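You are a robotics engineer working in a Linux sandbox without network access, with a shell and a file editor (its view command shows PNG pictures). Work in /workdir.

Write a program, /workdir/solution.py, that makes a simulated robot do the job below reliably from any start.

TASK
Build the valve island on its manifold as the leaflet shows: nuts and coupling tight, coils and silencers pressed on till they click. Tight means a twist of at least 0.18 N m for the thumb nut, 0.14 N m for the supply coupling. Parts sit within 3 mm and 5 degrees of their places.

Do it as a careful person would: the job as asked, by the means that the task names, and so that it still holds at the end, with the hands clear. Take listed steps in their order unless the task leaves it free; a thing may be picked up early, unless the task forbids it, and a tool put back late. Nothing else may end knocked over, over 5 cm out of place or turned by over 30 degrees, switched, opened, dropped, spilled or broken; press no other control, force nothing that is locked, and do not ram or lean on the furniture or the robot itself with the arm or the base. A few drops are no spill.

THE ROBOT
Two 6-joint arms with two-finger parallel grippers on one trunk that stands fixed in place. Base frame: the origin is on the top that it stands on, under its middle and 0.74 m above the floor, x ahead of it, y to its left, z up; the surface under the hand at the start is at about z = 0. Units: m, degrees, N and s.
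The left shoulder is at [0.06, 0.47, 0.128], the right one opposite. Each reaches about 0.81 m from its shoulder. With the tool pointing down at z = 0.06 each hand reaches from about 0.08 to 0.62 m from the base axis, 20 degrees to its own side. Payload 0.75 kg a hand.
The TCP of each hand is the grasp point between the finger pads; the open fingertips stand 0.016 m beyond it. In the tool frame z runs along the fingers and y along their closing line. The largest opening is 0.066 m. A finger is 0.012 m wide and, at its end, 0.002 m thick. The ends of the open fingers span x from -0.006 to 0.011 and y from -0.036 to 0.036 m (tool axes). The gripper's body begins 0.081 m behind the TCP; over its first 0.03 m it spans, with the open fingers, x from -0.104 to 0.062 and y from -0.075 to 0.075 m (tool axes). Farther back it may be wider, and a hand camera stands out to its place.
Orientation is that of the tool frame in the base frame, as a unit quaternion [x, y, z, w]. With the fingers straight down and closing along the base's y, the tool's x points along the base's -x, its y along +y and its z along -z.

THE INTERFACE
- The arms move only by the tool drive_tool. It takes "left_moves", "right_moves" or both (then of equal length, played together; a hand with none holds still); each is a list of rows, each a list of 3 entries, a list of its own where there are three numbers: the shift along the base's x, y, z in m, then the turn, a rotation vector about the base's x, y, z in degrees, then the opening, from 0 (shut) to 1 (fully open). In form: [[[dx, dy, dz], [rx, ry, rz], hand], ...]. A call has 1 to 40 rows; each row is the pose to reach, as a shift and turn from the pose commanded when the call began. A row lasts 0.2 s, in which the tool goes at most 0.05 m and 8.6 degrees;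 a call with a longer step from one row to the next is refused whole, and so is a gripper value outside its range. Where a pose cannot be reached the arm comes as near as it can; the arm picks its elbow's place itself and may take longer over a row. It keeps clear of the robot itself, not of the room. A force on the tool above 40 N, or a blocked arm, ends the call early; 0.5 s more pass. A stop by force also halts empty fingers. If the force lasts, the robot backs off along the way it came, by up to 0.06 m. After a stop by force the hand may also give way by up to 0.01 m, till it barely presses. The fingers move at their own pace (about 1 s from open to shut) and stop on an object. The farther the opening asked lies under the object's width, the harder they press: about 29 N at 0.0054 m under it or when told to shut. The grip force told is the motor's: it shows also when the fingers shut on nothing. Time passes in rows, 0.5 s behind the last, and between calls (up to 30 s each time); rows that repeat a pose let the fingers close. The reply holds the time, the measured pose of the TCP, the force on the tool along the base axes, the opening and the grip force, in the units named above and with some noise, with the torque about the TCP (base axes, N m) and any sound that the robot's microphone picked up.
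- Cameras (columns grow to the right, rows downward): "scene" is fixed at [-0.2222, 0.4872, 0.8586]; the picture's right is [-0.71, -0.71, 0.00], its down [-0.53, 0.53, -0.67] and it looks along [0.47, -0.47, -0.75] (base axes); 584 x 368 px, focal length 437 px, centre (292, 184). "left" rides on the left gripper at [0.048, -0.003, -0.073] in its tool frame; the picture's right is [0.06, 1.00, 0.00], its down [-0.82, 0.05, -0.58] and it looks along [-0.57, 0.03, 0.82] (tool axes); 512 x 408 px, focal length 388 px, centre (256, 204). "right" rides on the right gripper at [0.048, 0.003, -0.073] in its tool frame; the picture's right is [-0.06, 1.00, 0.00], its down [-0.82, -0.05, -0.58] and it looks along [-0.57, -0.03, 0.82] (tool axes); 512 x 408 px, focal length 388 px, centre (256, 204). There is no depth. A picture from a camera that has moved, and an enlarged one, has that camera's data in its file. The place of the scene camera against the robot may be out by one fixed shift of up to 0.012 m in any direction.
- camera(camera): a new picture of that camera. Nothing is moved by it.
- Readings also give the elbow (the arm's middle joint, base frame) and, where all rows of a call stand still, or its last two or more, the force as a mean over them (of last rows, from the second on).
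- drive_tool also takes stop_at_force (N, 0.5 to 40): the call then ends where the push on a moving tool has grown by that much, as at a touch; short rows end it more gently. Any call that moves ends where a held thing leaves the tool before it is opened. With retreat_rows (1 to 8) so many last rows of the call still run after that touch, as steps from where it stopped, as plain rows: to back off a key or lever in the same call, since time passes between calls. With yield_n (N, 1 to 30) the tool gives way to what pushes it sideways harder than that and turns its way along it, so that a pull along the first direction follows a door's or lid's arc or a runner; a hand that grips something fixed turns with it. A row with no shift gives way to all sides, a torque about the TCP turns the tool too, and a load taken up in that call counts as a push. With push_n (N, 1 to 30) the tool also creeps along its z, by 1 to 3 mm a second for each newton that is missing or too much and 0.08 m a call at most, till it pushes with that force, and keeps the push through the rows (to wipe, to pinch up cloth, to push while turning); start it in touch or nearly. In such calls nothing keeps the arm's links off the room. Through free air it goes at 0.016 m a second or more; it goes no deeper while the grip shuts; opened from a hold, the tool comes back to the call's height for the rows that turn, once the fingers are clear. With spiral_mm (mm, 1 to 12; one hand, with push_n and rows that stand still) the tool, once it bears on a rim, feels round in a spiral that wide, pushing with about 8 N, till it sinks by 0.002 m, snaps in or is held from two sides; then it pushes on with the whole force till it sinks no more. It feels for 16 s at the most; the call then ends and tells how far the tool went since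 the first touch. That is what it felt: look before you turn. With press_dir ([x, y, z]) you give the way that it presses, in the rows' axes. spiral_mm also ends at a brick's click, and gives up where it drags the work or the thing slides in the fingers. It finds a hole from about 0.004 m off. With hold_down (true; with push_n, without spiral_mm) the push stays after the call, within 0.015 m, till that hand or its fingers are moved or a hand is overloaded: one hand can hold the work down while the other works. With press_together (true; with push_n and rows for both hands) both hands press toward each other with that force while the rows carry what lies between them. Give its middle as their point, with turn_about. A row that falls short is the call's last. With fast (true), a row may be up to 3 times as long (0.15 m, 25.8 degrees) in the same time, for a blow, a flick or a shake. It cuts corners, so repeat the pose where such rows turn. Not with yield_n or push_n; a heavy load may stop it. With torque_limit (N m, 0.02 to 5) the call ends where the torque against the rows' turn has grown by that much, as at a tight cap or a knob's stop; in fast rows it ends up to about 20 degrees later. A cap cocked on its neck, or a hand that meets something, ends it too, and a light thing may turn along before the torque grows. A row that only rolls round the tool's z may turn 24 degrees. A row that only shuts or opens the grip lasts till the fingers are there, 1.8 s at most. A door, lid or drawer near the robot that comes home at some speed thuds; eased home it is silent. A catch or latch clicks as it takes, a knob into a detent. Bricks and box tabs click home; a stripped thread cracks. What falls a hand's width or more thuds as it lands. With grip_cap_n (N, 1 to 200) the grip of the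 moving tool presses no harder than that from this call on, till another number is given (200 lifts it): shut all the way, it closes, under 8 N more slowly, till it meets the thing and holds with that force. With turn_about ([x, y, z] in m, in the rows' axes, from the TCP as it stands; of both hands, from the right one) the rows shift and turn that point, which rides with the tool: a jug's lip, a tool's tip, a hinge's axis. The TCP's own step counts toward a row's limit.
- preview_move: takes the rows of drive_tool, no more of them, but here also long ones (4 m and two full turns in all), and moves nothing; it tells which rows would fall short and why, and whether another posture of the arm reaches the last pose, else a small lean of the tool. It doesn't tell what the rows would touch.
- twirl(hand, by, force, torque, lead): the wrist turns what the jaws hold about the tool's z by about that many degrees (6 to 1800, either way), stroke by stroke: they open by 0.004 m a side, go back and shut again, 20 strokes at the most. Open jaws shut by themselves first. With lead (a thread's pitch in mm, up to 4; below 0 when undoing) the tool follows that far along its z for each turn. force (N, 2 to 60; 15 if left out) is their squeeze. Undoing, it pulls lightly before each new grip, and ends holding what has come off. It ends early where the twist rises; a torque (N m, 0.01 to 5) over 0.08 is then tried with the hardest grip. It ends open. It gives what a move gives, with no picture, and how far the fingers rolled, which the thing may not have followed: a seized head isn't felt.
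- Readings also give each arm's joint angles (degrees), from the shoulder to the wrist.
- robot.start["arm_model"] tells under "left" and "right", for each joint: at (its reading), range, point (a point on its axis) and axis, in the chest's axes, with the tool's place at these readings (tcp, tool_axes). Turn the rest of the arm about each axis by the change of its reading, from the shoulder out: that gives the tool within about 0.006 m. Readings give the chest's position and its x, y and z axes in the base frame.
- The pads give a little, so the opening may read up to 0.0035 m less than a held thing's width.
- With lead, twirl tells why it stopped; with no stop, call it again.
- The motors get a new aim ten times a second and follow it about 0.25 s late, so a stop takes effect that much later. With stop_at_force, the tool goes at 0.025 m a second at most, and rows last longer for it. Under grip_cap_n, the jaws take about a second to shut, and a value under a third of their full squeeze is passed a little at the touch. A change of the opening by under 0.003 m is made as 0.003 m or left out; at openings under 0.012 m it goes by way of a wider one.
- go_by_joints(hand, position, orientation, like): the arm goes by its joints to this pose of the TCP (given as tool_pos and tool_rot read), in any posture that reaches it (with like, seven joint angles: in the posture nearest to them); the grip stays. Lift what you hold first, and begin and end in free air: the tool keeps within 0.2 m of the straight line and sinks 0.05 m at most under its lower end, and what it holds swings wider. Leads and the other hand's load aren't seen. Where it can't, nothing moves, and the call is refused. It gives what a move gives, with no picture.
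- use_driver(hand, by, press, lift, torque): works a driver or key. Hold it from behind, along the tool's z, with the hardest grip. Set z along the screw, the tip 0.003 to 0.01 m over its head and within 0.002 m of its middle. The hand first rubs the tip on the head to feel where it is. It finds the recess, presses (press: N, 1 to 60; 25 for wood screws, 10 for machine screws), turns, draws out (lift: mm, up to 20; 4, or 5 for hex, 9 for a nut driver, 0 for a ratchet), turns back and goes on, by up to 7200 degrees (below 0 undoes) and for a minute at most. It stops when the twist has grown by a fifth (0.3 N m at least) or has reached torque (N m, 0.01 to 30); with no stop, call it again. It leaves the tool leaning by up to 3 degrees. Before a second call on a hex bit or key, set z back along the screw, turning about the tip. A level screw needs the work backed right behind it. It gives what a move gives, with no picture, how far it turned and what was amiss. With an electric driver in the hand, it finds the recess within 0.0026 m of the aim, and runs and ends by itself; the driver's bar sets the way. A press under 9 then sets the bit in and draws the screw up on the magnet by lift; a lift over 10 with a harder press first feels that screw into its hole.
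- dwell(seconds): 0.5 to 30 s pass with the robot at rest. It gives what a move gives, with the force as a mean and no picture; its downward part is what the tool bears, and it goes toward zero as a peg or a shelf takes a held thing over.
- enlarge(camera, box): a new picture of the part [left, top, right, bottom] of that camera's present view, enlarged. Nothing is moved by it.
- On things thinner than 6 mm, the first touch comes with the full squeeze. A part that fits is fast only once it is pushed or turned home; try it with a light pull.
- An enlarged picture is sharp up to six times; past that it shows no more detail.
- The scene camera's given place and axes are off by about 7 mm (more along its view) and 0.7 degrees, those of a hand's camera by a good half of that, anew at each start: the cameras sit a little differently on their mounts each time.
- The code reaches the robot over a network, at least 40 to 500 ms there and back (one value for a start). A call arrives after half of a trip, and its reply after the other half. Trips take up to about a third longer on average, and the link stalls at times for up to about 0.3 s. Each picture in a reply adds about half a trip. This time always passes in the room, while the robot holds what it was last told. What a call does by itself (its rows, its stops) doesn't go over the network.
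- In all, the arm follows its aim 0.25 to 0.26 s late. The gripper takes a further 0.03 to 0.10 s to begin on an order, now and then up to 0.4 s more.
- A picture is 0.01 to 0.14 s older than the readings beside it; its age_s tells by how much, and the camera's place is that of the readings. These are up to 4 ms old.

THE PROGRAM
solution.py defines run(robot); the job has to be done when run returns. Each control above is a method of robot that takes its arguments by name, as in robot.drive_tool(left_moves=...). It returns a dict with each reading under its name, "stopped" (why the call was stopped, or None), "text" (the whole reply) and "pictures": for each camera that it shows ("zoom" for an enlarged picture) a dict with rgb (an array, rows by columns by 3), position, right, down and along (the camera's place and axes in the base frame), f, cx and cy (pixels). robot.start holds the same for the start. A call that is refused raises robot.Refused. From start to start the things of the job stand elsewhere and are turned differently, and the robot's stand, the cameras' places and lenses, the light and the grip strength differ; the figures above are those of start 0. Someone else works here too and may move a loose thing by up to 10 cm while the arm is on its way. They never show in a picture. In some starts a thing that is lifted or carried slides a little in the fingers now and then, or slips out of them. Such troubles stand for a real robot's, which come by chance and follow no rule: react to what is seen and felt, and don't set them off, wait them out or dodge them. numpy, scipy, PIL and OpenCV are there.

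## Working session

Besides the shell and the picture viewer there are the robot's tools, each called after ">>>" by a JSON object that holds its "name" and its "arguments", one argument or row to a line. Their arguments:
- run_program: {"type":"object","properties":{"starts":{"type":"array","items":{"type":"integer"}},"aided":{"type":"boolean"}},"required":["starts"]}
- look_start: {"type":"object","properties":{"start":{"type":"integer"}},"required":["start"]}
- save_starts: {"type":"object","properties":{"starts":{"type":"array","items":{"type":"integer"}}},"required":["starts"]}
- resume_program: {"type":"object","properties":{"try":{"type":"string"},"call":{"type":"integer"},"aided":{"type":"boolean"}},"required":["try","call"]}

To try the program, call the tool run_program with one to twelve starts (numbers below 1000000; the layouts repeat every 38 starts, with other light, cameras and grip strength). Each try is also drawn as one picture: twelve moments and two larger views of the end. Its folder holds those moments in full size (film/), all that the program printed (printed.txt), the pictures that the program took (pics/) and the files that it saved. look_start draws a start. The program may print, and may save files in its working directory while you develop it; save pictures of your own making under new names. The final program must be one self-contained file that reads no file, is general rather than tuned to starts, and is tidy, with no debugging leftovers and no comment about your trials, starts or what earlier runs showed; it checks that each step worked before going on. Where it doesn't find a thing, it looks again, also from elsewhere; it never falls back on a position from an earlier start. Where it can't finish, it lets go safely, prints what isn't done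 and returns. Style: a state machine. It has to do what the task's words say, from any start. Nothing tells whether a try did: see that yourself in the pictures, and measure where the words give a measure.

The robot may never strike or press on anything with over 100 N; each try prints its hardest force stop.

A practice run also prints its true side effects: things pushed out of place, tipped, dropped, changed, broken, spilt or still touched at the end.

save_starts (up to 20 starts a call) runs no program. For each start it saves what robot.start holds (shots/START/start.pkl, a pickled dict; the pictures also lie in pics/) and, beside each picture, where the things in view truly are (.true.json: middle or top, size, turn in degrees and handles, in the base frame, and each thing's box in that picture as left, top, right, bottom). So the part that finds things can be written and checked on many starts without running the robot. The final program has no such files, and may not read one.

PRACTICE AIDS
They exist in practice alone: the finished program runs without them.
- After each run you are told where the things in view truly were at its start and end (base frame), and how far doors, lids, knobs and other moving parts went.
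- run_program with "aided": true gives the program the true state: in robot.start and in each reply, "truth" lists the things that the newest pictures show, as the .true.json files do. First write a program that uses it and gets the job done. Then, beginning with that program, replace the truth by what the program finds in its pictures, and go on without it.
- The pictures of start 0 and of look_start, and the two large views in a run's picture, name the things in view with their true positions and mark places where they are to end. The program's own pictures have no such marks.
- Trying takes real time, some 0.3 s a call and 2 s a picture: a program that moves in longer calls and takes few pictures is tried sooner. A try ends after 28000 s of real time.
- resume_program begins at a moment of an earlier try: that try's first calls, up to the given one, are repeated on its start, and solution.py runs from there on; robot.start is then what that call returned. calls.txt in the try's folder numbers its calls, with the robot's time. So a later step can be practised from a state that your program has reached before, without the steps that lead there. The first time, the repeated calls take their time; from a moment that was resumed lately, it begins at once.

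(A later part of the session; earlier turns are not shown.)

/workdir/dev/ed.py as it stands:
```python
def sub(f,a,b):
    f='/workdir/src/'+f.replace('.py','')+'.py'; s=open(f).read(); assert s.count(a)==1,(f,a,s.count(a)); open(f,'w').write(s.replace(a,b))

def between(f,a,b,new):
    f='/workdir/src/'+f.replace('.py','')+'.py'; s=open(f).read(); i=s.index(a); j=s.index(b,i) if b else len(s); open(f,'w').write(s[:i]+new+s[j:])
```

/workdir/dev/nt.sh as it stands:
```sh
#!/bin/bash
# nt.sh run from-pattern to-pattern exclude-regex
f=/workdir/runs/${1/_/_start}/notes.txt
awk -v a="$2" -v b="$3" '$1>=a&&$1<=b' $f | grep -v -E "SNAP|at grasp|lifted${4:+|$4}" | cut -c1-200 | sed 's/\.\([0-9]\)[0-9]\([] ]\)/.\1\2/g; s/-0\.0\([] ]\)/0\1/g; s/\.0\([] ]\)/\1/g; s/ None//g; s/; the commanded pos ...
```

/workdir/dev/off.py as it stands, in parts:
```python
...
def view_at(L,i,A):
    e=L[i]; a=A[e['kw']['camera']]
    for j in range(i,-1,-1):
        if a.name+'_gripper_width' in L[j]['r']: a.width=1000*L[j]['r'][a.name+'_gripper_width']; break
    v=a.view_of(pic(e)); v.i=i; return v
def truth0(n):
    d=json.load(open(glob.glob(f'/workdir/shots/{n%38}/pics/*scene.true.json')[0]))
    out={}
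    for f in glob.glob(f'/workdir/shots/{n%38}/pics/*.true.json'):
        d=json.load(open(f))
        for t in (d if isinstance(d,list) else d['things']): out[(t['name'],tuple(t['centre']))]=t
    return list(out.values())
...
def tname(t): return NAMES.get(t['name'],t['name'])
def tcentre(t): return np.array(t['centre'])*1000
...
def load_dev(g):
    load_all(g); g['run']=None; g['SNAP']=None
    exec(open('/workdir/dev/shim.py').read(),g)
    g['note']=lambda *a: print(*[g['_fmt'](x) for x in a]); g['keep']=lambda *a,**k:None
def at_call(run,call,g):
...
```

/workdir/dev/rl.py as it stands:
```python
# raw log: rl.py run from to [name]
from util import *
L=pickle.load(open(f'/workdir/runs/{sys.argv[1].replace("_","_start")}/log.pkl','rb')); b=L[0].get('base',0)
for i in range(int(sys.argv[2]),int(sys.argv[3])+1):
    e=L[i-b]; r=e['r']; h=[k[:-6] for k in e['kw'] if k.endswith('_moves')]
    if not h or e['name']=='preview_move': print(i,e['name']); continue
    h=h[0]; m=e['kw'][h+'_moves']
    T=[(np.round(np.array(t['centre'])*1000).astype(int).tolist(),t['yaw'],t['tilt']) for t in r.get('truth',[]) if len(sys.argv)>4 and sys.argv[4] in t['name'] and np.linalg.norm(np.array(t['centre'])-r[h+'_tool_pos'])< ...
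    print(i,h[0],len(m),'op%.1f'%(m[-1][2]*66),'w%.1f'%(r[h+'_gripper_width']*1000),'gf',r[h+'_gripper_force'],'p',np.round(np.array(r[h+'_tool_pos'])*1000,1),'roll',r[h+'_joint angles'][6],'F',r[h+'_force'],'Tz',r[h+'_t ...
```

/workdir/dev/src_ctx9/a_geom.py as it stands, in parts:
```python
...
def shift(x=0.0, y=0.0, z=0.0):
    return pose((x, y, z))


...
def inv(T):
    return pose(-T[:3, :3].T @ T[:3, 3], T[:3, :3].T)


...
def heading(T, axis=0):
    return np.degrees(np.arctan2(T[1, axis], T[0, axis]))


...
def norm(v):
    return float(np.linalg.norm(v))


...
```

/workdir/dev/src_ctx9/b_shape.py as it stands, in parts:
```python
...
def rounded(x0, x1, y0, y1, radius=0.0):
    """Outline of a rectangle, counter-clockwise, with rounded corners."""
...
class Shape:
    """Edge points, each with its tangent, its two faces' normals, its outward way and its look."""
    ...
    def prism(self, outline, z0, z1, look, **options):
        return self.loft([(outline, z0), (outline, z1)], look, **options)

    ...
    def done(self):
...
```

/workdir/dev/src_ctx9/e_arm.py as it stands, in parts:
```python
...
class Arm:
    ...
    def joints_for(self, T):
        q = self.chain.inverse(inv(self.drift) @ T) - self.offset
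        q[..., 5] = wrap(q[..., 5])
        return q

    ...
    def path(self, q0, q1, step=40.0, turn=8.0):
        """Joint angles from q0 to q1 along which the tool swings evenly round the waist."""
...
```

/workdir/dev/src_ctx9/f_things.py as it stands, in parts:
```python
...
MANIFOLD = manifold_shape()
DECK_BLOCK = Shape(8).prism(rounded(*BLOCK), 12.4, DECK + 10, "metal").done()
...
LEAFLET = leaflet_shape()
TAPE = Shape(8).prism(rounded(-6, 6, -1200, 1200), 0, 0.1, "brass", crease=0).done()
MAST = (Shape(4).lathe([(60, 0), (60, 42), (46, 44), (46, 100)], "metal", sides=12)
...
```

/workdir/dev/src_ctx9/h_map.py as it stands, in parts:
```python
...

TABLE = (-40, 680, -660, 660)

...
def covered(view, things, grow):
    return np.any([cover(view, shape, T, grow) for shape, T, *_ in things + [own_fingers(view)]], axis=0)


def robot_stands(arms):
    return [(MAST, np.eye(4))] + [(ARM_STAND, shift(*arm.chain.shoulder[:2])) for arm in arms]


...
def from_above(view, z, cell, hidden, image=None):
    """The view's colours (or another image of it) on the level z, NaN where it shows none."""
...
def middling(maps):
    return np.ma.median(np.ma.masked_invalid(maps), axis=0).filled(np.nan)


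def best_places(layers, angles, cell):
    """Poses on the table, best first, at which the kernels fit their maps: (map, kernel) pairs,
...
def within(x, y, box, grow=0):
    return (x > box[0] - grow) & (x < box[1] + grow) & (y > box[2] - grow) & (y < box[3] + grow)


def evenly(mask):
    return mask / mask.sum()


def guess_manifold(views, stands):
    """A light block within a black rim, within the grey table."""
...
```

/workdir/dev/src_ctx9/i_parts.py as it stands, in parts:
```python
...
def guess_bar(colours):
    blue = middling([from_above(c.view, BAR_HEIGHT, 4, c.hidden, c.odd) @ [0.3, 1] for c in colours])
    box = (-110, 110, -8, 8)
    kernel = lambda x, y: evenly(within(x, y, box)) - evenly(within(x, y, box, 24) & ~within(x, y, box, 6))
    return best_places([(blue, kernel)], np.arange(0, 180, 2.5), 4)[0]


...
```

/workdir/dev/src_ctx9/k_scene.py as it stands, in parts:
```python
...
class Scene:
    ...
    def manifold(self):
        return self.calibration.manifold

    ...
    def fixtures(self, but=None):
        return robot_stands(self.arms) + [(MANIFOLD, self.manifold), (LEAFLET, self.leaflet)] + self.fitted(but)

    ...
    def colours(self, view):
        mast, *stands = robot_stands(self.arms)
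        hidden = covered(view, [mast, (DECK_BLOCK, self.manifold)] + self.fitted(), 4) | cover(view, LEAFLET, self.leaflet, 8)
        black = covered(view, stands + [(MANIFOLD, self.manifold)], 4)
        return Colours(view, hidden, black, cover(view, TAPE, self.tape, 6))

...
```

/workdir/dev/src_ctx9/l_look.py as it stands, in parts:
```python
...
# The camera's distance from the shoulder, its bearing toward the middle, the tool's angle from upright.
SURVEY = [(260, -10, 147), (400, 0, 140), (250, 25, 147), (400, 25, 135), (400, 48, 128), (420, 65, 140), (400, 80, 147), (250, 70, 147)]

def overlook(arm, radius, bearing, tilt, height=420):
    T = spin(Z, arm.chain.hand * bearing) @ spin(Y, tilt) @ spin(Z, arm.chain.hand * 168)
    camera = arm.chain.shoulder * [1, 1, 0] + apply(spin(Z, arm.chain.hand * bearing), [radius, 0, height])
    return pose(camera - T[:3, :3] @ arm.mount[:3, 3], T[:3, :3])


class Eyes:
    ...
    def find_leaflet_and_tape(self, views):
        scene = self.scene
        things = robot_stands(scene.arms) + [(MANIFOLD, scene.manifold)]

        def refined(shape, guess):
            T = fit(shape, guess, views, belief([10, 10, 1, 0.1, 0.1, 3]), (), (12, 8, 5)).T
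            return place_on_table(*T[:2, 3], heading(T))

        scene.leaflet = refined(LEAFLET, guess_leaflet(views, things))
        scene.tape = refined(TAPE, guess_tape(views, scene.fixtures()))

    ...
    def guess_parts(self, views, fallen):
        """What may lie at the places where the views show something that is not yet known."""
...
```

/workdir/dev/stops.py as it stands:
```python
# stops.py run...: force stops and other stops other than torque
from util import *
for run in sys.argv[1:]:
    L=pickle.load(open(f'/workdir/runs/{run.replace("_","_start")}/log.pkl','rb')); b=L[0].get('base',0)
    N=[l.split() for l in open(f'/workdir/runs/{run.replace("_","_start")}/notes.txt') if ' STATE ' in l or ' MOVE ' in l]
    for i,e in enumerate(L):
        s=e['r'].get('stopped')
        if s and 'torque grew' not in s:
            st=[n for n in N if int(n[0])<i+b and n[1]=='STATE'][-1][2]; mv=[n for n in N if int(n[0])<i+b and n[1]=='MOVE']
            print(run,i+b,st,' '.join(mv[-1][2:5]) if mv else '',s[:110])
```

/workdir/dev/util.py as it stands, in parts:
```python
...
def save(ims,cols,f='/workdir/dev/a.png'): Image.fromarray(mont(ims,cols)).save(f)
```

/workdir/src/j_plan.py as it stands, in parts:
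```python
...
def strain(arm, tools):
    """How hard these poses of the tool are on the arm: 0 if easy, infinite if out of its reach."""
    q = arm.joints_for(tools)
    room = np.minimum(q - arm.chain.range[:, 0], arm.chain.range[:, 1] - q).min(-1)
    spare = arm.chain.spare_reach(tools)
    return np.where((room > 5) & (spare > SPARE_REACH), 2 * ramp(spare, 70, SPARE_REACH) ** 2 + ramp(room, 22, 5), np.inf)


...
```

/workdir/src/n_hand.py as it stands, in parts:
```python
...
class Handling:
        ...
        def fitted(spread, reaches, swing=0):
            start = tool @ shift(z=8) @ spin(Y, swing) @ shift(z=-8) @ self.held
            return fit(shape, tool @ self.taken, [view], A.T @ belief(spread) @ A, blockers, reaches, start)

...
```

```bash
cd /workdir/dev; cat off.py | tail -22; cat lay.py | head -40; python3 - <<'E'
from off import *
P=[]
for n in range(38):
    T=truth0(n); c=np.array([t['centre'][:2] for t in T if t['name']!='leaflet'])*1000
    print(n,len(c),c.min(0).round(),c.max(0).round(),end=' | ')
    if n%3==2: print()
E
```

```text
            f=seek_manifold(v,[cal.manifold],[own_fingers(v)],16)
            if f.quality>0.6: cal.sight_manifold(v,f)
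    cal.solve(); refresh(V)
    return L,A,V,cal,st
NAMES={'silver air valve':'silver valve','red air valve':'red valve','solenoid coil':'coil','exhaust silencer':'silencer'}
def tname(t): return NAMES.get(t['name'],t['name'])
def tcentre(t): return np.array(t['centre'])*1000
def thead(t): return t['yaw']+(270 if t['name']=='supply coupling' else 0)
def phead(kind,T): return heading(T,2) if abs(T[2,2])<.5 else heading(T)
def load_dev(g):
    load_all(g); g['run']=None; g['SNAP']=None
    exec(open('/workdir/dev/shim.py').read(),g)
    g['note']=lambda *a: print(*[g['_fmt'](x) for x in a]); g['keep']=lambda *a,**k:None
def at_call(run,call,g):
    d=f'/workdir/runs/{run.replace("_","_start")}'
    n=max(k for k in (int(f.split('_')[-1][:-4]) for f in glob.glob(d+'/snap_*')) if k<=call)
    sc,busy=g['restore'](None,pickle.load(open(f'{d}/snap_{n}.pkl','rb')))
    L=load_run(d); b=L[0].get('base',0)
    for e in L[n-b+1:call-b+1]:
        for a in sc.arms:
            if a.name+'_moves' in e['kw']: a.read(e['r']); a.opening=e['kw'][a.name+'_moves'][-1][2]*66
    return sc,L
from off import *
load_dev(globals())
import off; off.heading=heading
KINDS={k.name:k for k in SMALL_KINDS+[BAR]}
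def start_of(n):
    r=FakeRobot(); r.start=pickle.load(open(f'/workdir/shots/{n}/start.pkl','rb')); return r
def find_man(n):
    r=start_of(n); arms=[Arm(r,h) for h in('left','right')]; p=r.start['pictures']['scene']; v=View(p,camera_in(p))
    d=json.load(open(f'/workdir/shots/{n}/pics/000_scene.true.json')); d=[t for t in (d if isinstance(d,list) else d['things']) if t['name'] not in('leaflet','clamp bar') and 'box' in t]
    C=np.array([tcentre(t) for t in d]); B=np.array([np.reshape(t['box'],(2,2)).mean(0)-.5 for t in d]); cam=v.camera
    def res(x):
        v.camera=cam@from_twist(x); return np.r_[(v.project(C)[0]-B).ravel(),x/[12,12,14,.7,.7,.7]]
    res(least_squares(res,np.zeros(6),loss='soft_l1').x)
    g=[place_on_table(x,y,a) for x in range(230,380,50) for y in range(-150,151,60) for a in (-90,)]
    fs=[]
    for T in sorted((search(MANIFOLD,T,v,[],40,2.2) for T in g),key=lambda x:-x[1])[:8]:
        f=fit(MANIFOLD,T[0],[v],belief([30,30,1,.1,.1,5]),(),(8,5,3,2)); 
        if not Relief([(MANIFOLD,f.T)]).touches(C*[1,1,0],18): fs.append(f)
    if not fs: print('BAD',end=' '); fs=[f]
    f=max(fs,key=lambda f:f.amount); return place_on_table(*f.T[:2,3],heading(f.T)),f.quality
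def tpose(t):
    k=KINDS[tname(t)]; rest=k.usual[0] if (t['tilt']>45 or len(k.usual)==1) else k.usual[1]
    return place_on_table(*tcentre(t)[:2],thead(t)-phead(k,rest))@rest
def layout(n):
    M=pickle.load(open('/workdir/dev/mans.pkl','rb'))
    r=start_of(n); sc=Scene([Arm(r,h) for h in('left','right')]); sc.calibration.manifold=M[n]
    sc.leaflet=place_on_table(580,0,-90)@shift(y=-96)
    for t in truth0(n):
        if t['name']=='leaflet': sc.leaflet=place_on_table(*tcentre(t)[:2],t['yaw'])@shift(y=-96)
        else: sc.loose.append(Part(KINDS[tname(t)],tpose(t)))
    return sc
if __name__=='__main__':
    M={}
    for n in range(38):
        M[n],q=find_man(n); print(n,M[n][:2,3].round(),round(heading(M[n])),round(q,2),len(truth0(n)),end=' | ')
    pickle.dump(M,open('mans.pkl','wb'))
0 13 [ 132. -524.] [458. 395.] | 1 13 [ 157. -386.] [444. 456.] | 2 13 [  80. -360.] [429. 398.] | 
3 12 [ 112. -363.] [469. 393.] | 4 13 [  52. -571.] [418. 287.] | 5 13 [ 122. -332.] [456. 466.] | 
6 13 [  78. -327.] [398. 466.] | 7 12 [ 129. -414.] [453. 365.] | 8 12 [ 114. -364.] [466. 486.] | 
9 13 [  72. -555.] [423. 317.] | 10 13 [  63. -379.] [434. 343.] | 11 13 [ 128. -579.] [434. 272.] | 
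12 13 [ 110. -504.] [536. 443.] | 13 13 [  77. -364.] [450. 361.] | 14 12 [ 124. -345.] [432. 357.] | 
15 10 [ 176. -383.] [471. 369.] | 16 13 [  79. -389.] [520. 435.] | 17 12 [ 183. -253.] [501. 529.] | 
18 11 [ 109. -416.] [462. 468.] | 19 13 [ 186. -455.] [576. 476.] | 20 13 [ 121. -546.] [400. 343.] | 
21 13 [  74. -257.] [516. 640.] | 22 13 [  83. -255.] [433. 623.] | 23 12 [  96. -181.] [472. 648.] | 
24 13 [  84. -473.] [440. 318.] | 25 13 [  75. -448.] [537. 359.] | 26 13 [  91. -639.] [564. 294.] | 
27 12 [ 149. -391.] [442. 451.] | 28 13 [  51. -564.] [445. 334.] | 29 13 [  76. -425.] [464. 449.] | 
30 12 [  12. -361.] [463. 395.] | 31 13 [ 106. -495.] [463. 367.] | 32 12 [ 108. -465.] [497. 400.] | 
33 13 [  28. -498.] [363. 297.] | 34 13 [  53. -518.] [476. 317.] | 35 10 [ 99. -90.] [572. 593.] | 
36 13 [  95. -448.] [418. 362.] | 37 12 [ 170. -386.] [430. 367.] | 
```

```bash
cd /workdir/dev; cat > mos.py <<'E'
from off import *
load_dev(globals())
TABLE=(-140,760,-900,900)
run=sys.argv[1]
sc,L=at_call(run,int(sys.argv[2]),globals())
A={a.name:a for a in sc.arms}
V=[view_at(L,i,A) for i,e in enumerate(L) if e['name']=='camera'][:16]
maps=[from_above(v,0,3,covered(v,robot_stands(sc.arms),4)) for v in V]
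m=middling(maps); n=np.isfinite(np.array(maps)[...,0]).sum(0)
im=np.nan_to_num(m)[::-1,::-1].clip(0,255).astype(np.uint8)
cnt=np.dstack([np.clip(n*50,0,255)]*3)[::-1,::-1].astype(np.uint8)
o=np.vstack([im,cnt]).copy()
for y in range(-900,901,100):
    x=int((900-y)/3); cv2.putText(o,str(y),(x-12,310),0,0.3,(255,0,0))
Image.fromarray(cv2.resize(o,None,fx=1.8,fy=1.8)).save('a.png')
E
ls ../runs/040_start26/snap_* | head -3; python3 mos.py 040_26 100
```

```text
../runs/040_start26/snap_1054.pkl
../runs/040_start26/snap_1111.pkl
../runs/040_start26/snap_1176.pkl
```

View /workdir/dev/a.png

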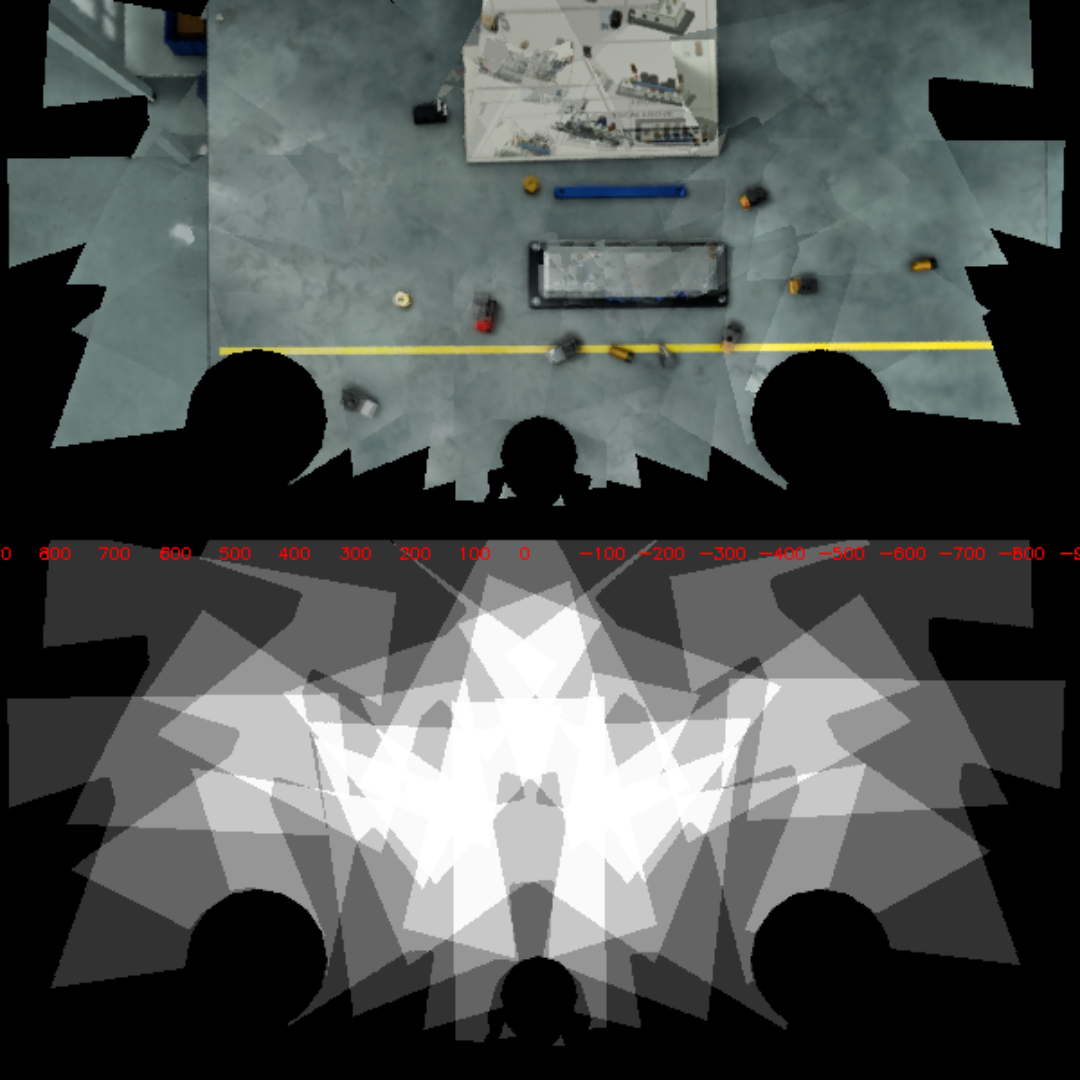

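```bash
cd /workdir/dev; python3 - <<'E'
from ed import *
sub('h_map','TABLE = (-40, 680, -660, 660)','TABLE = (-40, 680, -792, 792)')
sub('f_things','''TAPE = Shape(8)''','''# The work area ends this far to either side of the manifold; nothing is sought or put down beyond.
OUTSIDE = Shape(400).prism(rounded(-1700, -700, -700, 900), 0, 0.1, "black").prism(rounded(660, 1700, -700, 900), 0, 0.1, "black").done()
TAPE = Shape(8)''')
sub('k_scene','''[(MANIFOLD, self.manifold), (LEAFLET, self.leaflet)] + self.fitted(but)''','''[(MANIFOLD, self.manifold), (OUTSIDE, self.manifold), (LEAFLET, self.leaflet)] + self.fitted(but)''')
sub('k_scene','''[mast, (DECK_BLOCK, self.manifold)] + self.fitted()''','''[mast, (DECK_BLOCK, self.manifold), (OUTSIDE, self.manifold)] + self.fitted()''')
sub('l_look','''things = robot_stands(scene.arms) + [(MANIFOLD, scene.manifold)]''','''things = robot_stands(scene.arms) + [(MANIFOLD, scene.manifold), (OUTSIDE, scene.manifold)]''')
E
cat > reg.py <<'E'
from off import *
load_dev(globals()); note=lambda *a:None
for d in sorted(glob.glob('/workdir/runs/'+sys.argv[1])):
    run=os.path.basename(d).replace('_start','_')
    n=min(int(f.split('_')[-1][:-4]) for f in glob.glob(d+'/snap_*'))
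    sc,L=at_call(run,n,globals())
    A={a.name:a for a in sc.arms}
    V=[view_at(L,i,A) for i,e in enumerate(L) if e['name']=='camera'][:16]
    t=time.time()
    g=guess_manifold(V,robot_stands(sc.arms)); mid=shift(-20,2)
    dm=norm((g@mid-sc.manifold@mid)[:2,3])
    lf,tp=sc.leaflet,sc.tape; ey=Eyes(sc); ey.find_leaflet_and_tape(V)
    dl=norm((lf-sc.leaflet)[:2,3]); dt=(inv(tp)@sc.tape)[0,3]
    G=ey.guess_parts(V,())
    T=[t for t in truth0(int(run.split('_')[1])) if t['name']!='leaflet']
    miss=[(tname(t),tcentre(t)[:2].round()) for t in T if min(norm(p.place-tcentre(t)[:2]) for p in G)>22]
    print(run,'man %.0f leaf %.0f tape %.0f'%(dm,dl,dt),len(G),'missed',miss,'%.0fs'%(time.time()-t),flush=True)
E
(python3 reg.py '040_*' > r1.txt 2>&1 &  python3 reg.py '035_*' > r2.txt 2>&1; wait); cat r1.txt r2.txt
```

```text
040_26 man 1 leaf 1 tape -0 14 missed [] 39s
040_27 man 1 leaf 0 tape 0 16 missed [] 41s
040_28 man 2 leaf 1 tape 0 18 missed [] 46s
040_29 man 1 leaf 1 tape -1 16 missed [] 40s
040_30 man 3 leaf 2 tape -0 15 missed [] 36s
040_31 man 3 leaf 1 tape 1 18 missed [] 39s
040_33 man 3 leaf 2 tape 1 15 missed [] 35s
040_34 man 2 leaf 0 tape -0 15 missed [] 34s
040_36 man 1 leaf 0 tape -0 16 missed [] 37s
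040_37 man 1 leaf 0 tape -0 14 missed [] 33s
035_16 man 3 leaf 1 tape -0 14 missed [] 40s
035_18 man 2 leaf 0 tape 0 18 missed [] 44s
035_19 man 0 leaf 1 tape -1 15 missed [] 39s
035_21 man 3 leaf 2 tape 1 15 missed [('clamp bar', array([ 90., 640.]))] 39s
035_22 man 4 leaf 1 tape -0 14 missed [] 35s
035_23 man 0 leaf 1 tape 1 17 missed [] 39s
035_24 man 1 leaf 0 tape 0 17 missed [] 37s
035_25 man 2 leaf 0 tape 0 15 missed [] 35s
```

```bash
cd /workdir/dev; ./nt.sh 040_33 0 3000 "XXX" | grep -B12 -A22 "no room" | grep -v STATE | cut -c1-150; python3 stops.py 040_30 040_33 040_34 | cut -c1-200; ./nt.sh 040_34 0 3000 "XXX" | grep -A1 "inspect sil" | tail -5 | cut -c1-120
```

```text
847 released [3 4.5 0.5 0.6 -1.2 -0.2]
849 MOVE supply coupling left 5 0 False [137.3 -56.3] [255.2 73.5 44]
854 hover supply coupling 13.6 0.5 TRUE supply d5 z19 yaw150 tilt0
855    close 0.4 [-1.5 -5.7 -2.8 -2.3 1.5 1.2]
859 reached 2.7
860 between 0.6 [2.3 1.6 5.2 0.1 -0.3 -0.6] [2.8 -1.5 -2.6]
864 gripped 22.4 26 23.3 [0.3 0.1 -4 -0.2 -0.4 0.6]
865 sector (-164 -164) 16
865 TROUBLE no room to turn the supply coupling
868 held 0.6 0.6 119.8 [-0.4 -0.1 2.6 -0.7 0.5 -0.4] 
872 released [0.1 4.7 6.8 1.4 -0.6 -0.2]
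874 MOVE supply coupling left 5 0 False [112.5 47.6] [255.2 73.5 44]
876 hover supply coupling 46.8 0.7 TRUE supply d7 z19 yaw-60 tilt0
877    close 0.6 [0.9 -0.1 2.8 -0.7 -0.4 -0.4]
881 reached 1.2
882 between 0.7 [0.2 0.3 0.3 -0.5 -0.4 -0.2] [1 0 -0.1]
884 gripped 23.3 26 22.6 [0.1 -0.5 -0.2 -0.7 0 0.1]
885 sector (8 100) 10
887 held 0.7 0.7 118.4 [0.6 0.3 -2.1 -0.3 0.1 -0.1] 
887 island 0.7 179 [0.1 0.5 2.8 -0.3 -0.2 0]
887 error [1.9 1.9 33.8 -0.1 -0.3 0]
889 held 0.7 0.7 118 [0.8 0.3 -1.6 -0.8 0.1 0] 
889 island 0.7 170.3 [0 0 -0.1 0.1 0 0]
040_30 346 slide_on thumb nut 2 stopped in row 4 (right hand): the force on the tool passed its limit at 40 N (the readings are from after the
040_33 278 bring clamp bar left stopped in row 6 (left hand): the held thing left the tool; the commanded pose is now the measured one
040_33 594 grasp coil on station stopped in row 4 (right hand): the held thing left the tool; the commanded pose is now the measured one
678 inspect silencer 1 0.6 0.8 [-0.2 0 0 0.2 0.1 11.9] (0.8 0.8 0.8 0.4 0.27)
678    TRUE [320 -22 64] -160 0
--
736 inspect silencer 2 0.6 0.8 [0 0 0 0.4 -0.3 9] (0.8 0.8 0.7 0.3 0.28)
736    TRUE [320 -218 64] 10 0
```

```bash
cd /workdir/dev; ./nt.sh 035_21 0 3000 "XXX" | grep -E "clamp bar" | grep -E "identify|MOVE|hover" | cut -c1-150;  ./nt.sh 040_30 334 365 "STATE" | cut -c1-150; python3 rl.py 040_30 343 349 nut | cut -c1-220; python3 mos.py 035_21 100
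```

```text
71 identify [96 640] clamp bar 343.7 0.8 0.9 0 0 up [0 0 1] TRUE clamp  d4 z5 yaw13 tilt0
218 MOVE clamp bar left 4 2.5 False [86.3 638.4] [279.1 130.3 66]
220 hover clamp bar 184.8 0.8 TRUE clamp  d4 z5 yaw13 tilt0
335 reached 1.6
336 between 0.8 [0.4 0.2 -0.4 -0.8 0 -5.2] [0.6 0.4 2.3]
337 gripped 24.3 26 33 [0.3 0.7 2.3 0.9 0.7 5.2]
338 sector (-164 164) 16
340 held 0.8 0.8 94.2 [0.7 0.1 -1.3 0 -0.2 0] 
340 island 0.6 131.3 [0.3 -0.9 -0.6 0.3 -0.2 0]
340 error [0 -0.3 34.8 0.7 -0.3 0.2]
342 held 0.8 0.8 95 [0.6 0 -1.2 0 0 0] 
342 island 0.7 139.6 [-0.3 0 0.2 -0.1 -0.1 0]
343 held 0.6 0.6 125.1 [0 -0.2 0 0 -0.2 -0.1] 
343 error [-1.4 -1 12.3 -0.1 0 -0.3]
345 aligned (0 0) [0 0 14.9 -0.2 -0.4 -0.4] 1
346 dipped [-0.2 -1.3 9.5 -0.1 0.2 -0.3]
346    TRUE [227 -118 91] 70 0
347 pushed [-0.2 -1.2 9.3 -0.1 0.3 -0.4]
347    TRUE [227 -118 91] 70 0
348 stroke 214.9 [1.5 -0.6 8.4 -1 -0.2] 6.6 -0.00x 24.3
348    TRUE [227 -118 90] -144 0
349 pulled 0.3 [1.5 -0.7 8.7 -1 -0.3 144.3] (-1.8 -3 -18.40)
349    TRUE [227 -118 90] -144 0
354    off axis [0 1 7.7] 6.65
356    regrip [0.2 0.3 -1.2]
357 stroke 299.6 [1.1 -0.5 6.4 -0.2 -0.9] 5.6 0.01x 24.3
357    TRUE [227 -118 89] -83 0
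362    regrip [-0.5 0 3.4]
363 stroke 299.6 [0.9 -0.6 10.5 -1.8 0] 4.5 0.05x 24.3
363    TRUE [227 -118 88] -22 0
343 enlarge
344 r 4 op0.0 w24.3 gf 33.0 p [ 221.3 -113.9  115. ] roll -51.3 F [1.9, 1.6, -0.4] Tz 0.03 [([226, -119, 98], 68.0, 1)]  
345 r 4 op0.0 w24.3 gf 33.3 p [ 220.7 -113.4  115. ] roll -51.3 F [0.9, 2.4, -1.1] Tz 0.0 [([226, -118, 98], 68.0, 1)]  
346 r 5 op0.0 w24.3 gf 33.3 p [ 222.1 -113.3  109.5] roll -51.4 F [-0.7, -1.3, -1.9] Tz -0.03 [([227, -118, 91], 70.0, 0)] stopped in row 4 (right hand): the force on the tool passed its limit  
347 r 5 op0.0 w24.3 gf 33.2 p [ 222.  -113.3  109.3] roll -51.3 F [0.2, -2.1, 10.3] Tz 0.03 [([227, -118, 91], 70.0, 0)]  
348 r 27 op0.0 w24.3 gf 32.7 p [ 222.  -112.9  108.4] roll 163.7 F [1.2, 1.9, 9.3] Tz 0.0 [([227, -118, 90], -144.0, 0)]  
349 r 3 op0.0 w24.3 gf 33.1 p [ 222.1 -112.9  108.7] roll 163.9 F [-1.8, -3.0, -18.4] Tz -0.05 [([227, -118, 90], -144.0, 0)]  Traceback (most recent call last):
  File "/workdir/dev/mos.py", line 5, in <module>
    sc,L=at_call(run,int(sys.argv[2]),globals())
         ~~~~~~~^^^^^^^^^^^^^^^^^^^^^^^^^^^^^^^^
  File "/workdir/dev/off.py", line 65, in at_call
    if a.name+'_moves' in e['kw']: a.read(e['r']); a.opening=e['kw'][a.name+'_moves'][-1][2]*66
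                                   ~~~~~~^^^^^^^^
  File "/workdir/src/e_arm.py", line 54, in read
    q = np.array(reply[self.name + "_joint angles"])[JOINTS]
                 ~~~~~^^^^^^^^^^^^^^^^^^^^^^^^^^^^^
KeyError: 'left_joint angles'
```

View /workdir/dev/a.png

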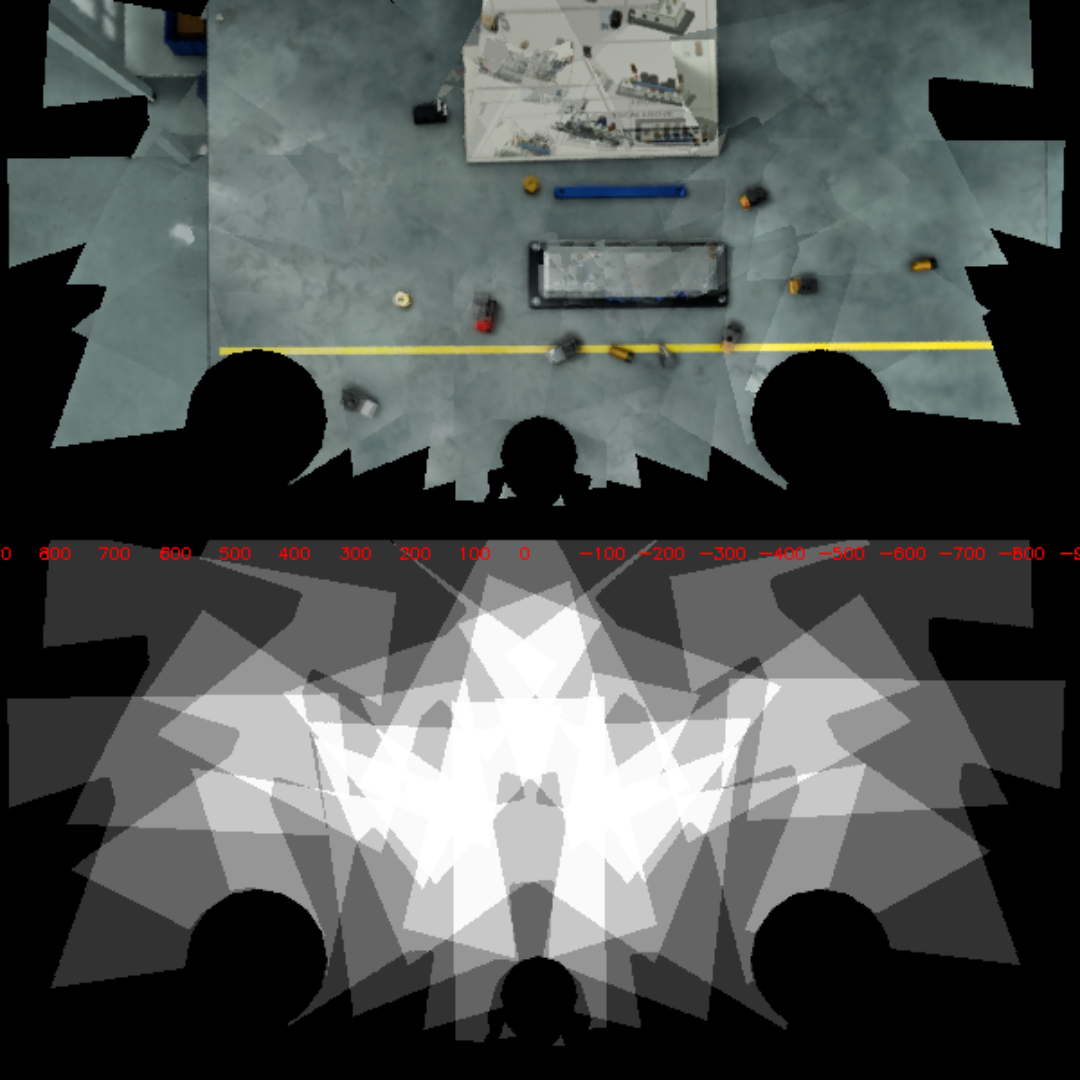

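```bash
cd /workdir/dev; sed -i "s/sc,L=at_call(run,int(sys.argv\[2\]),globals())/sc,L=at_call(run,min(int(f.split('_')[-1][:-4]) for f in glob.glob('\/workdir\/runs\/'+run.replace('_','_start')+'\/snap_*')),globals())/" mos.py; cat >> mos.py <<'E'
C=[sc.colours(v) for v in V]; print(guess_bar(C)[:2,3],heading(guess_bar(C)))
E
python3 mos.py 035_21
```

```text
[112. 644.] 12.5
```

View /workdir/dev/a.png

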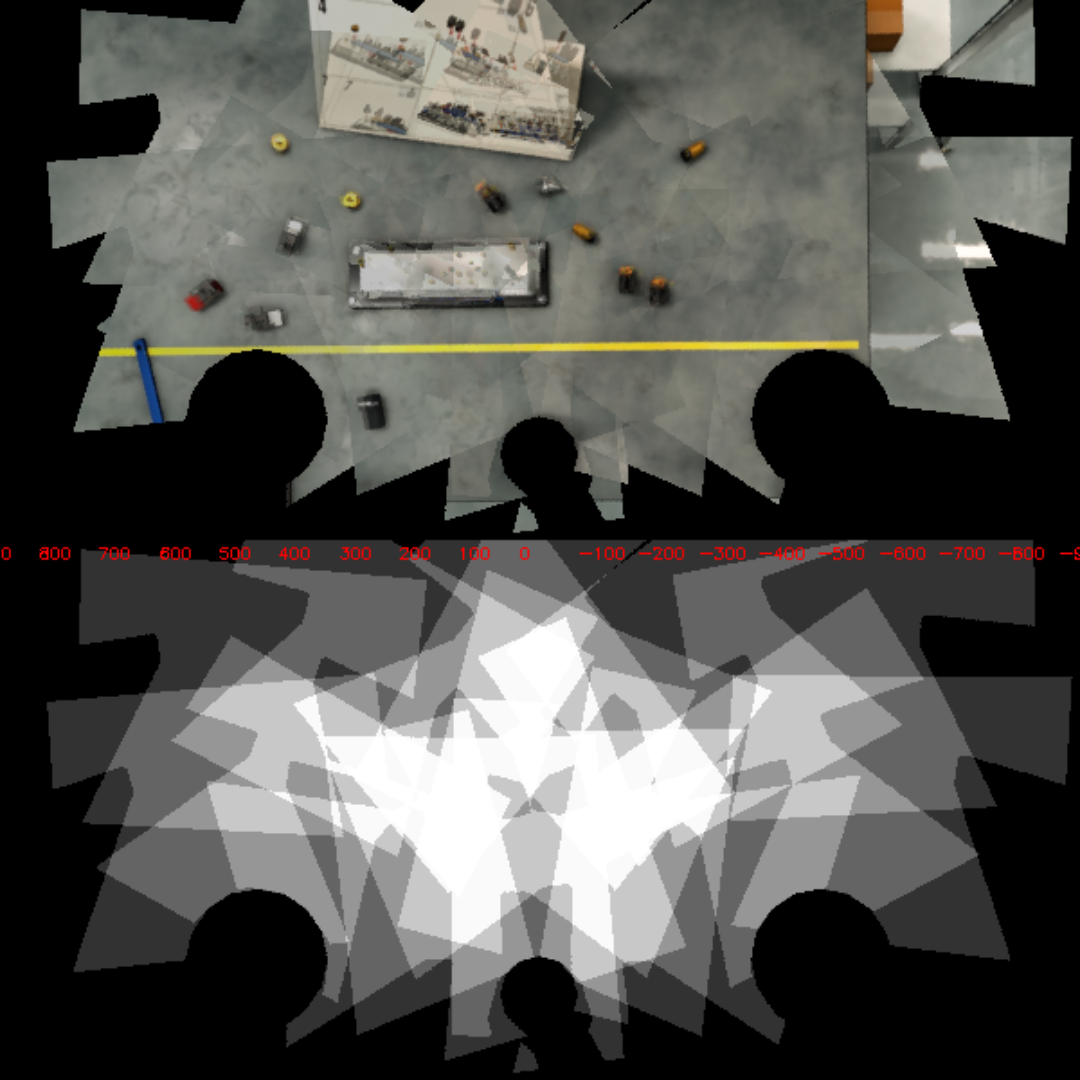

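```bash
cd /workdir/dev; python3 - <<'E'
from ed import *
sub('i_parts','''    kernel = lambda x, y: evenly(within(x, y, box)) - evenly(within(x, y, box, 24) & ~within(x, y, box, 6))
    return best_places([(blue, kernel)], np.arange(0, 180, 2.5), 4)[0]''','''    layers = [(blue - 0.4, lambda x, y: evenly(within(x, y, box))),
              (-blue, lambda x, y: evenly(within(x, y, box, 24) & ~within(x, y, box, 6)))]
    return best_places(layers, np.arange(0, 180, 2.5), 4)[0]''')
sub('l_look','''SURVEY = [(260, -10, 147), (400, 0, 140), (250, 25, 147), (400, 25, 135), (400, 48, 128), (420, 65, 140), (400, 80, 147), (250, 70, 147)]''',
'''SURVEY = [(260, -10, 147), (270, -55, 147), (400, 0, 140), (250, 25, 147), (400, 25, 135),
          (400, 48, 128), (420, 65, 140), (400, 80, 147), (250, 70, 147)]''')
E
cat > cov.py <<'E'
from off import *
load_dev(globals())
TABLE=(-140,760,-900,900)
sc,L=at_call('035_21',int(sorted((f.split('_')[-1][:-4] for f in glob.glob('/workdir/runs/035_start21/snap_*')),key=int)[0]),globals())
A={a.name:a for a in sc.arms}
V=[view_at(L,i,A) for i,e in enumerate(L) if e['name']=='camera'][:16]
import copy
out=[]
for variant in (0,2):
  W=[]
  for a in sc.arms:
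    for r,b,t in SURVEY:
        v=copy.copy([x for x in V if x.arm is a][0]); T=overlook(a,r,b-9*variant,t); v.camera=T@a.mount; W.append(v)
        if b==-55: print(a.joints_for(T).round(),strain(a,T[None]),T[:3,3].round())
  n=np.isfinite(np.array([from_above(v,0,3,covered(v,robot_stands(sc.arms),4)) for v in W])[...,0]).sum(0)
  out.append(np.dstack([np.clip(n*50,0,255)]*3)[::-1,::-1].astype(np.uint8))
o=np.vstack(out).copy()
for y in range(-900,901,100): cv2.putText(o,str(y),(int((900-y)/3)-12,310),0,0.3,(255,0,0))
Image.fromarray(cv2.resize(o,None,fx=1.3,fy=1.3)).save('a.png')
E
python3 cov.py; (python3 reg.py '040_start[23][0-7]' > r1.txt 2>&1 &  python3 reg.py '035_*' > r2.txt 2>&1; wait); cat r1.txt r2.txt
```

```text
[-58. -35. 108.   0.  74. 162.] [0.5] [207. 700. 329.]
[-57. -36. 108.   3.  77. 166.] [0.79] [ 213. -691.  334.]
[-76. -35. 108.   0.  74. 162.] [0.5] [128. 734. 329.]
[-75. -36. 108.   3.  77. 166.] [0.79] [ 137. -728.  334.]
040_26 man 1 leaf 1 tape -0 14 missed [] 41s
040_27 man 1 leaf 0 tape 0 16 missed [] 48s
040_30 man 3 leaf 2 tape -0 15 missed [] 42s
040_31 man 3 leaf 1 tape 1 18 missed [] 50s
040_33 man 3 leaf 2 tape 1 15 missed [] 44s
040_34 man 2 leaf 0 tape -0 15 missed [] 41s
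040_36 man 1 leaf 0 tape -0 16 missed [] 48s
040_37 man 1 leaf 0 tape -0 14 missed [] 42s
035_16 man 3 leaf 1 tape -0 14 missed [] 41s
035_18 man 2 leaf 0 tape 0 18 missed [] 51s
035_19 man 0 leaf 1 tape -1 15 missed [] 46s
035_21 man 3 leaf 2 tape 1 15 missed [] 43s
035_22 man 4 leaf 1 tape -0 14 missed [] 41s
035_23 man 0 leaf 1 tape 1 17 missed [] 50s
035_24 man 1 leaf 0 tape 0 17 missed [] 49s
035_25 man 2 leaf 0 tape 0 15 missed [] 45s
```

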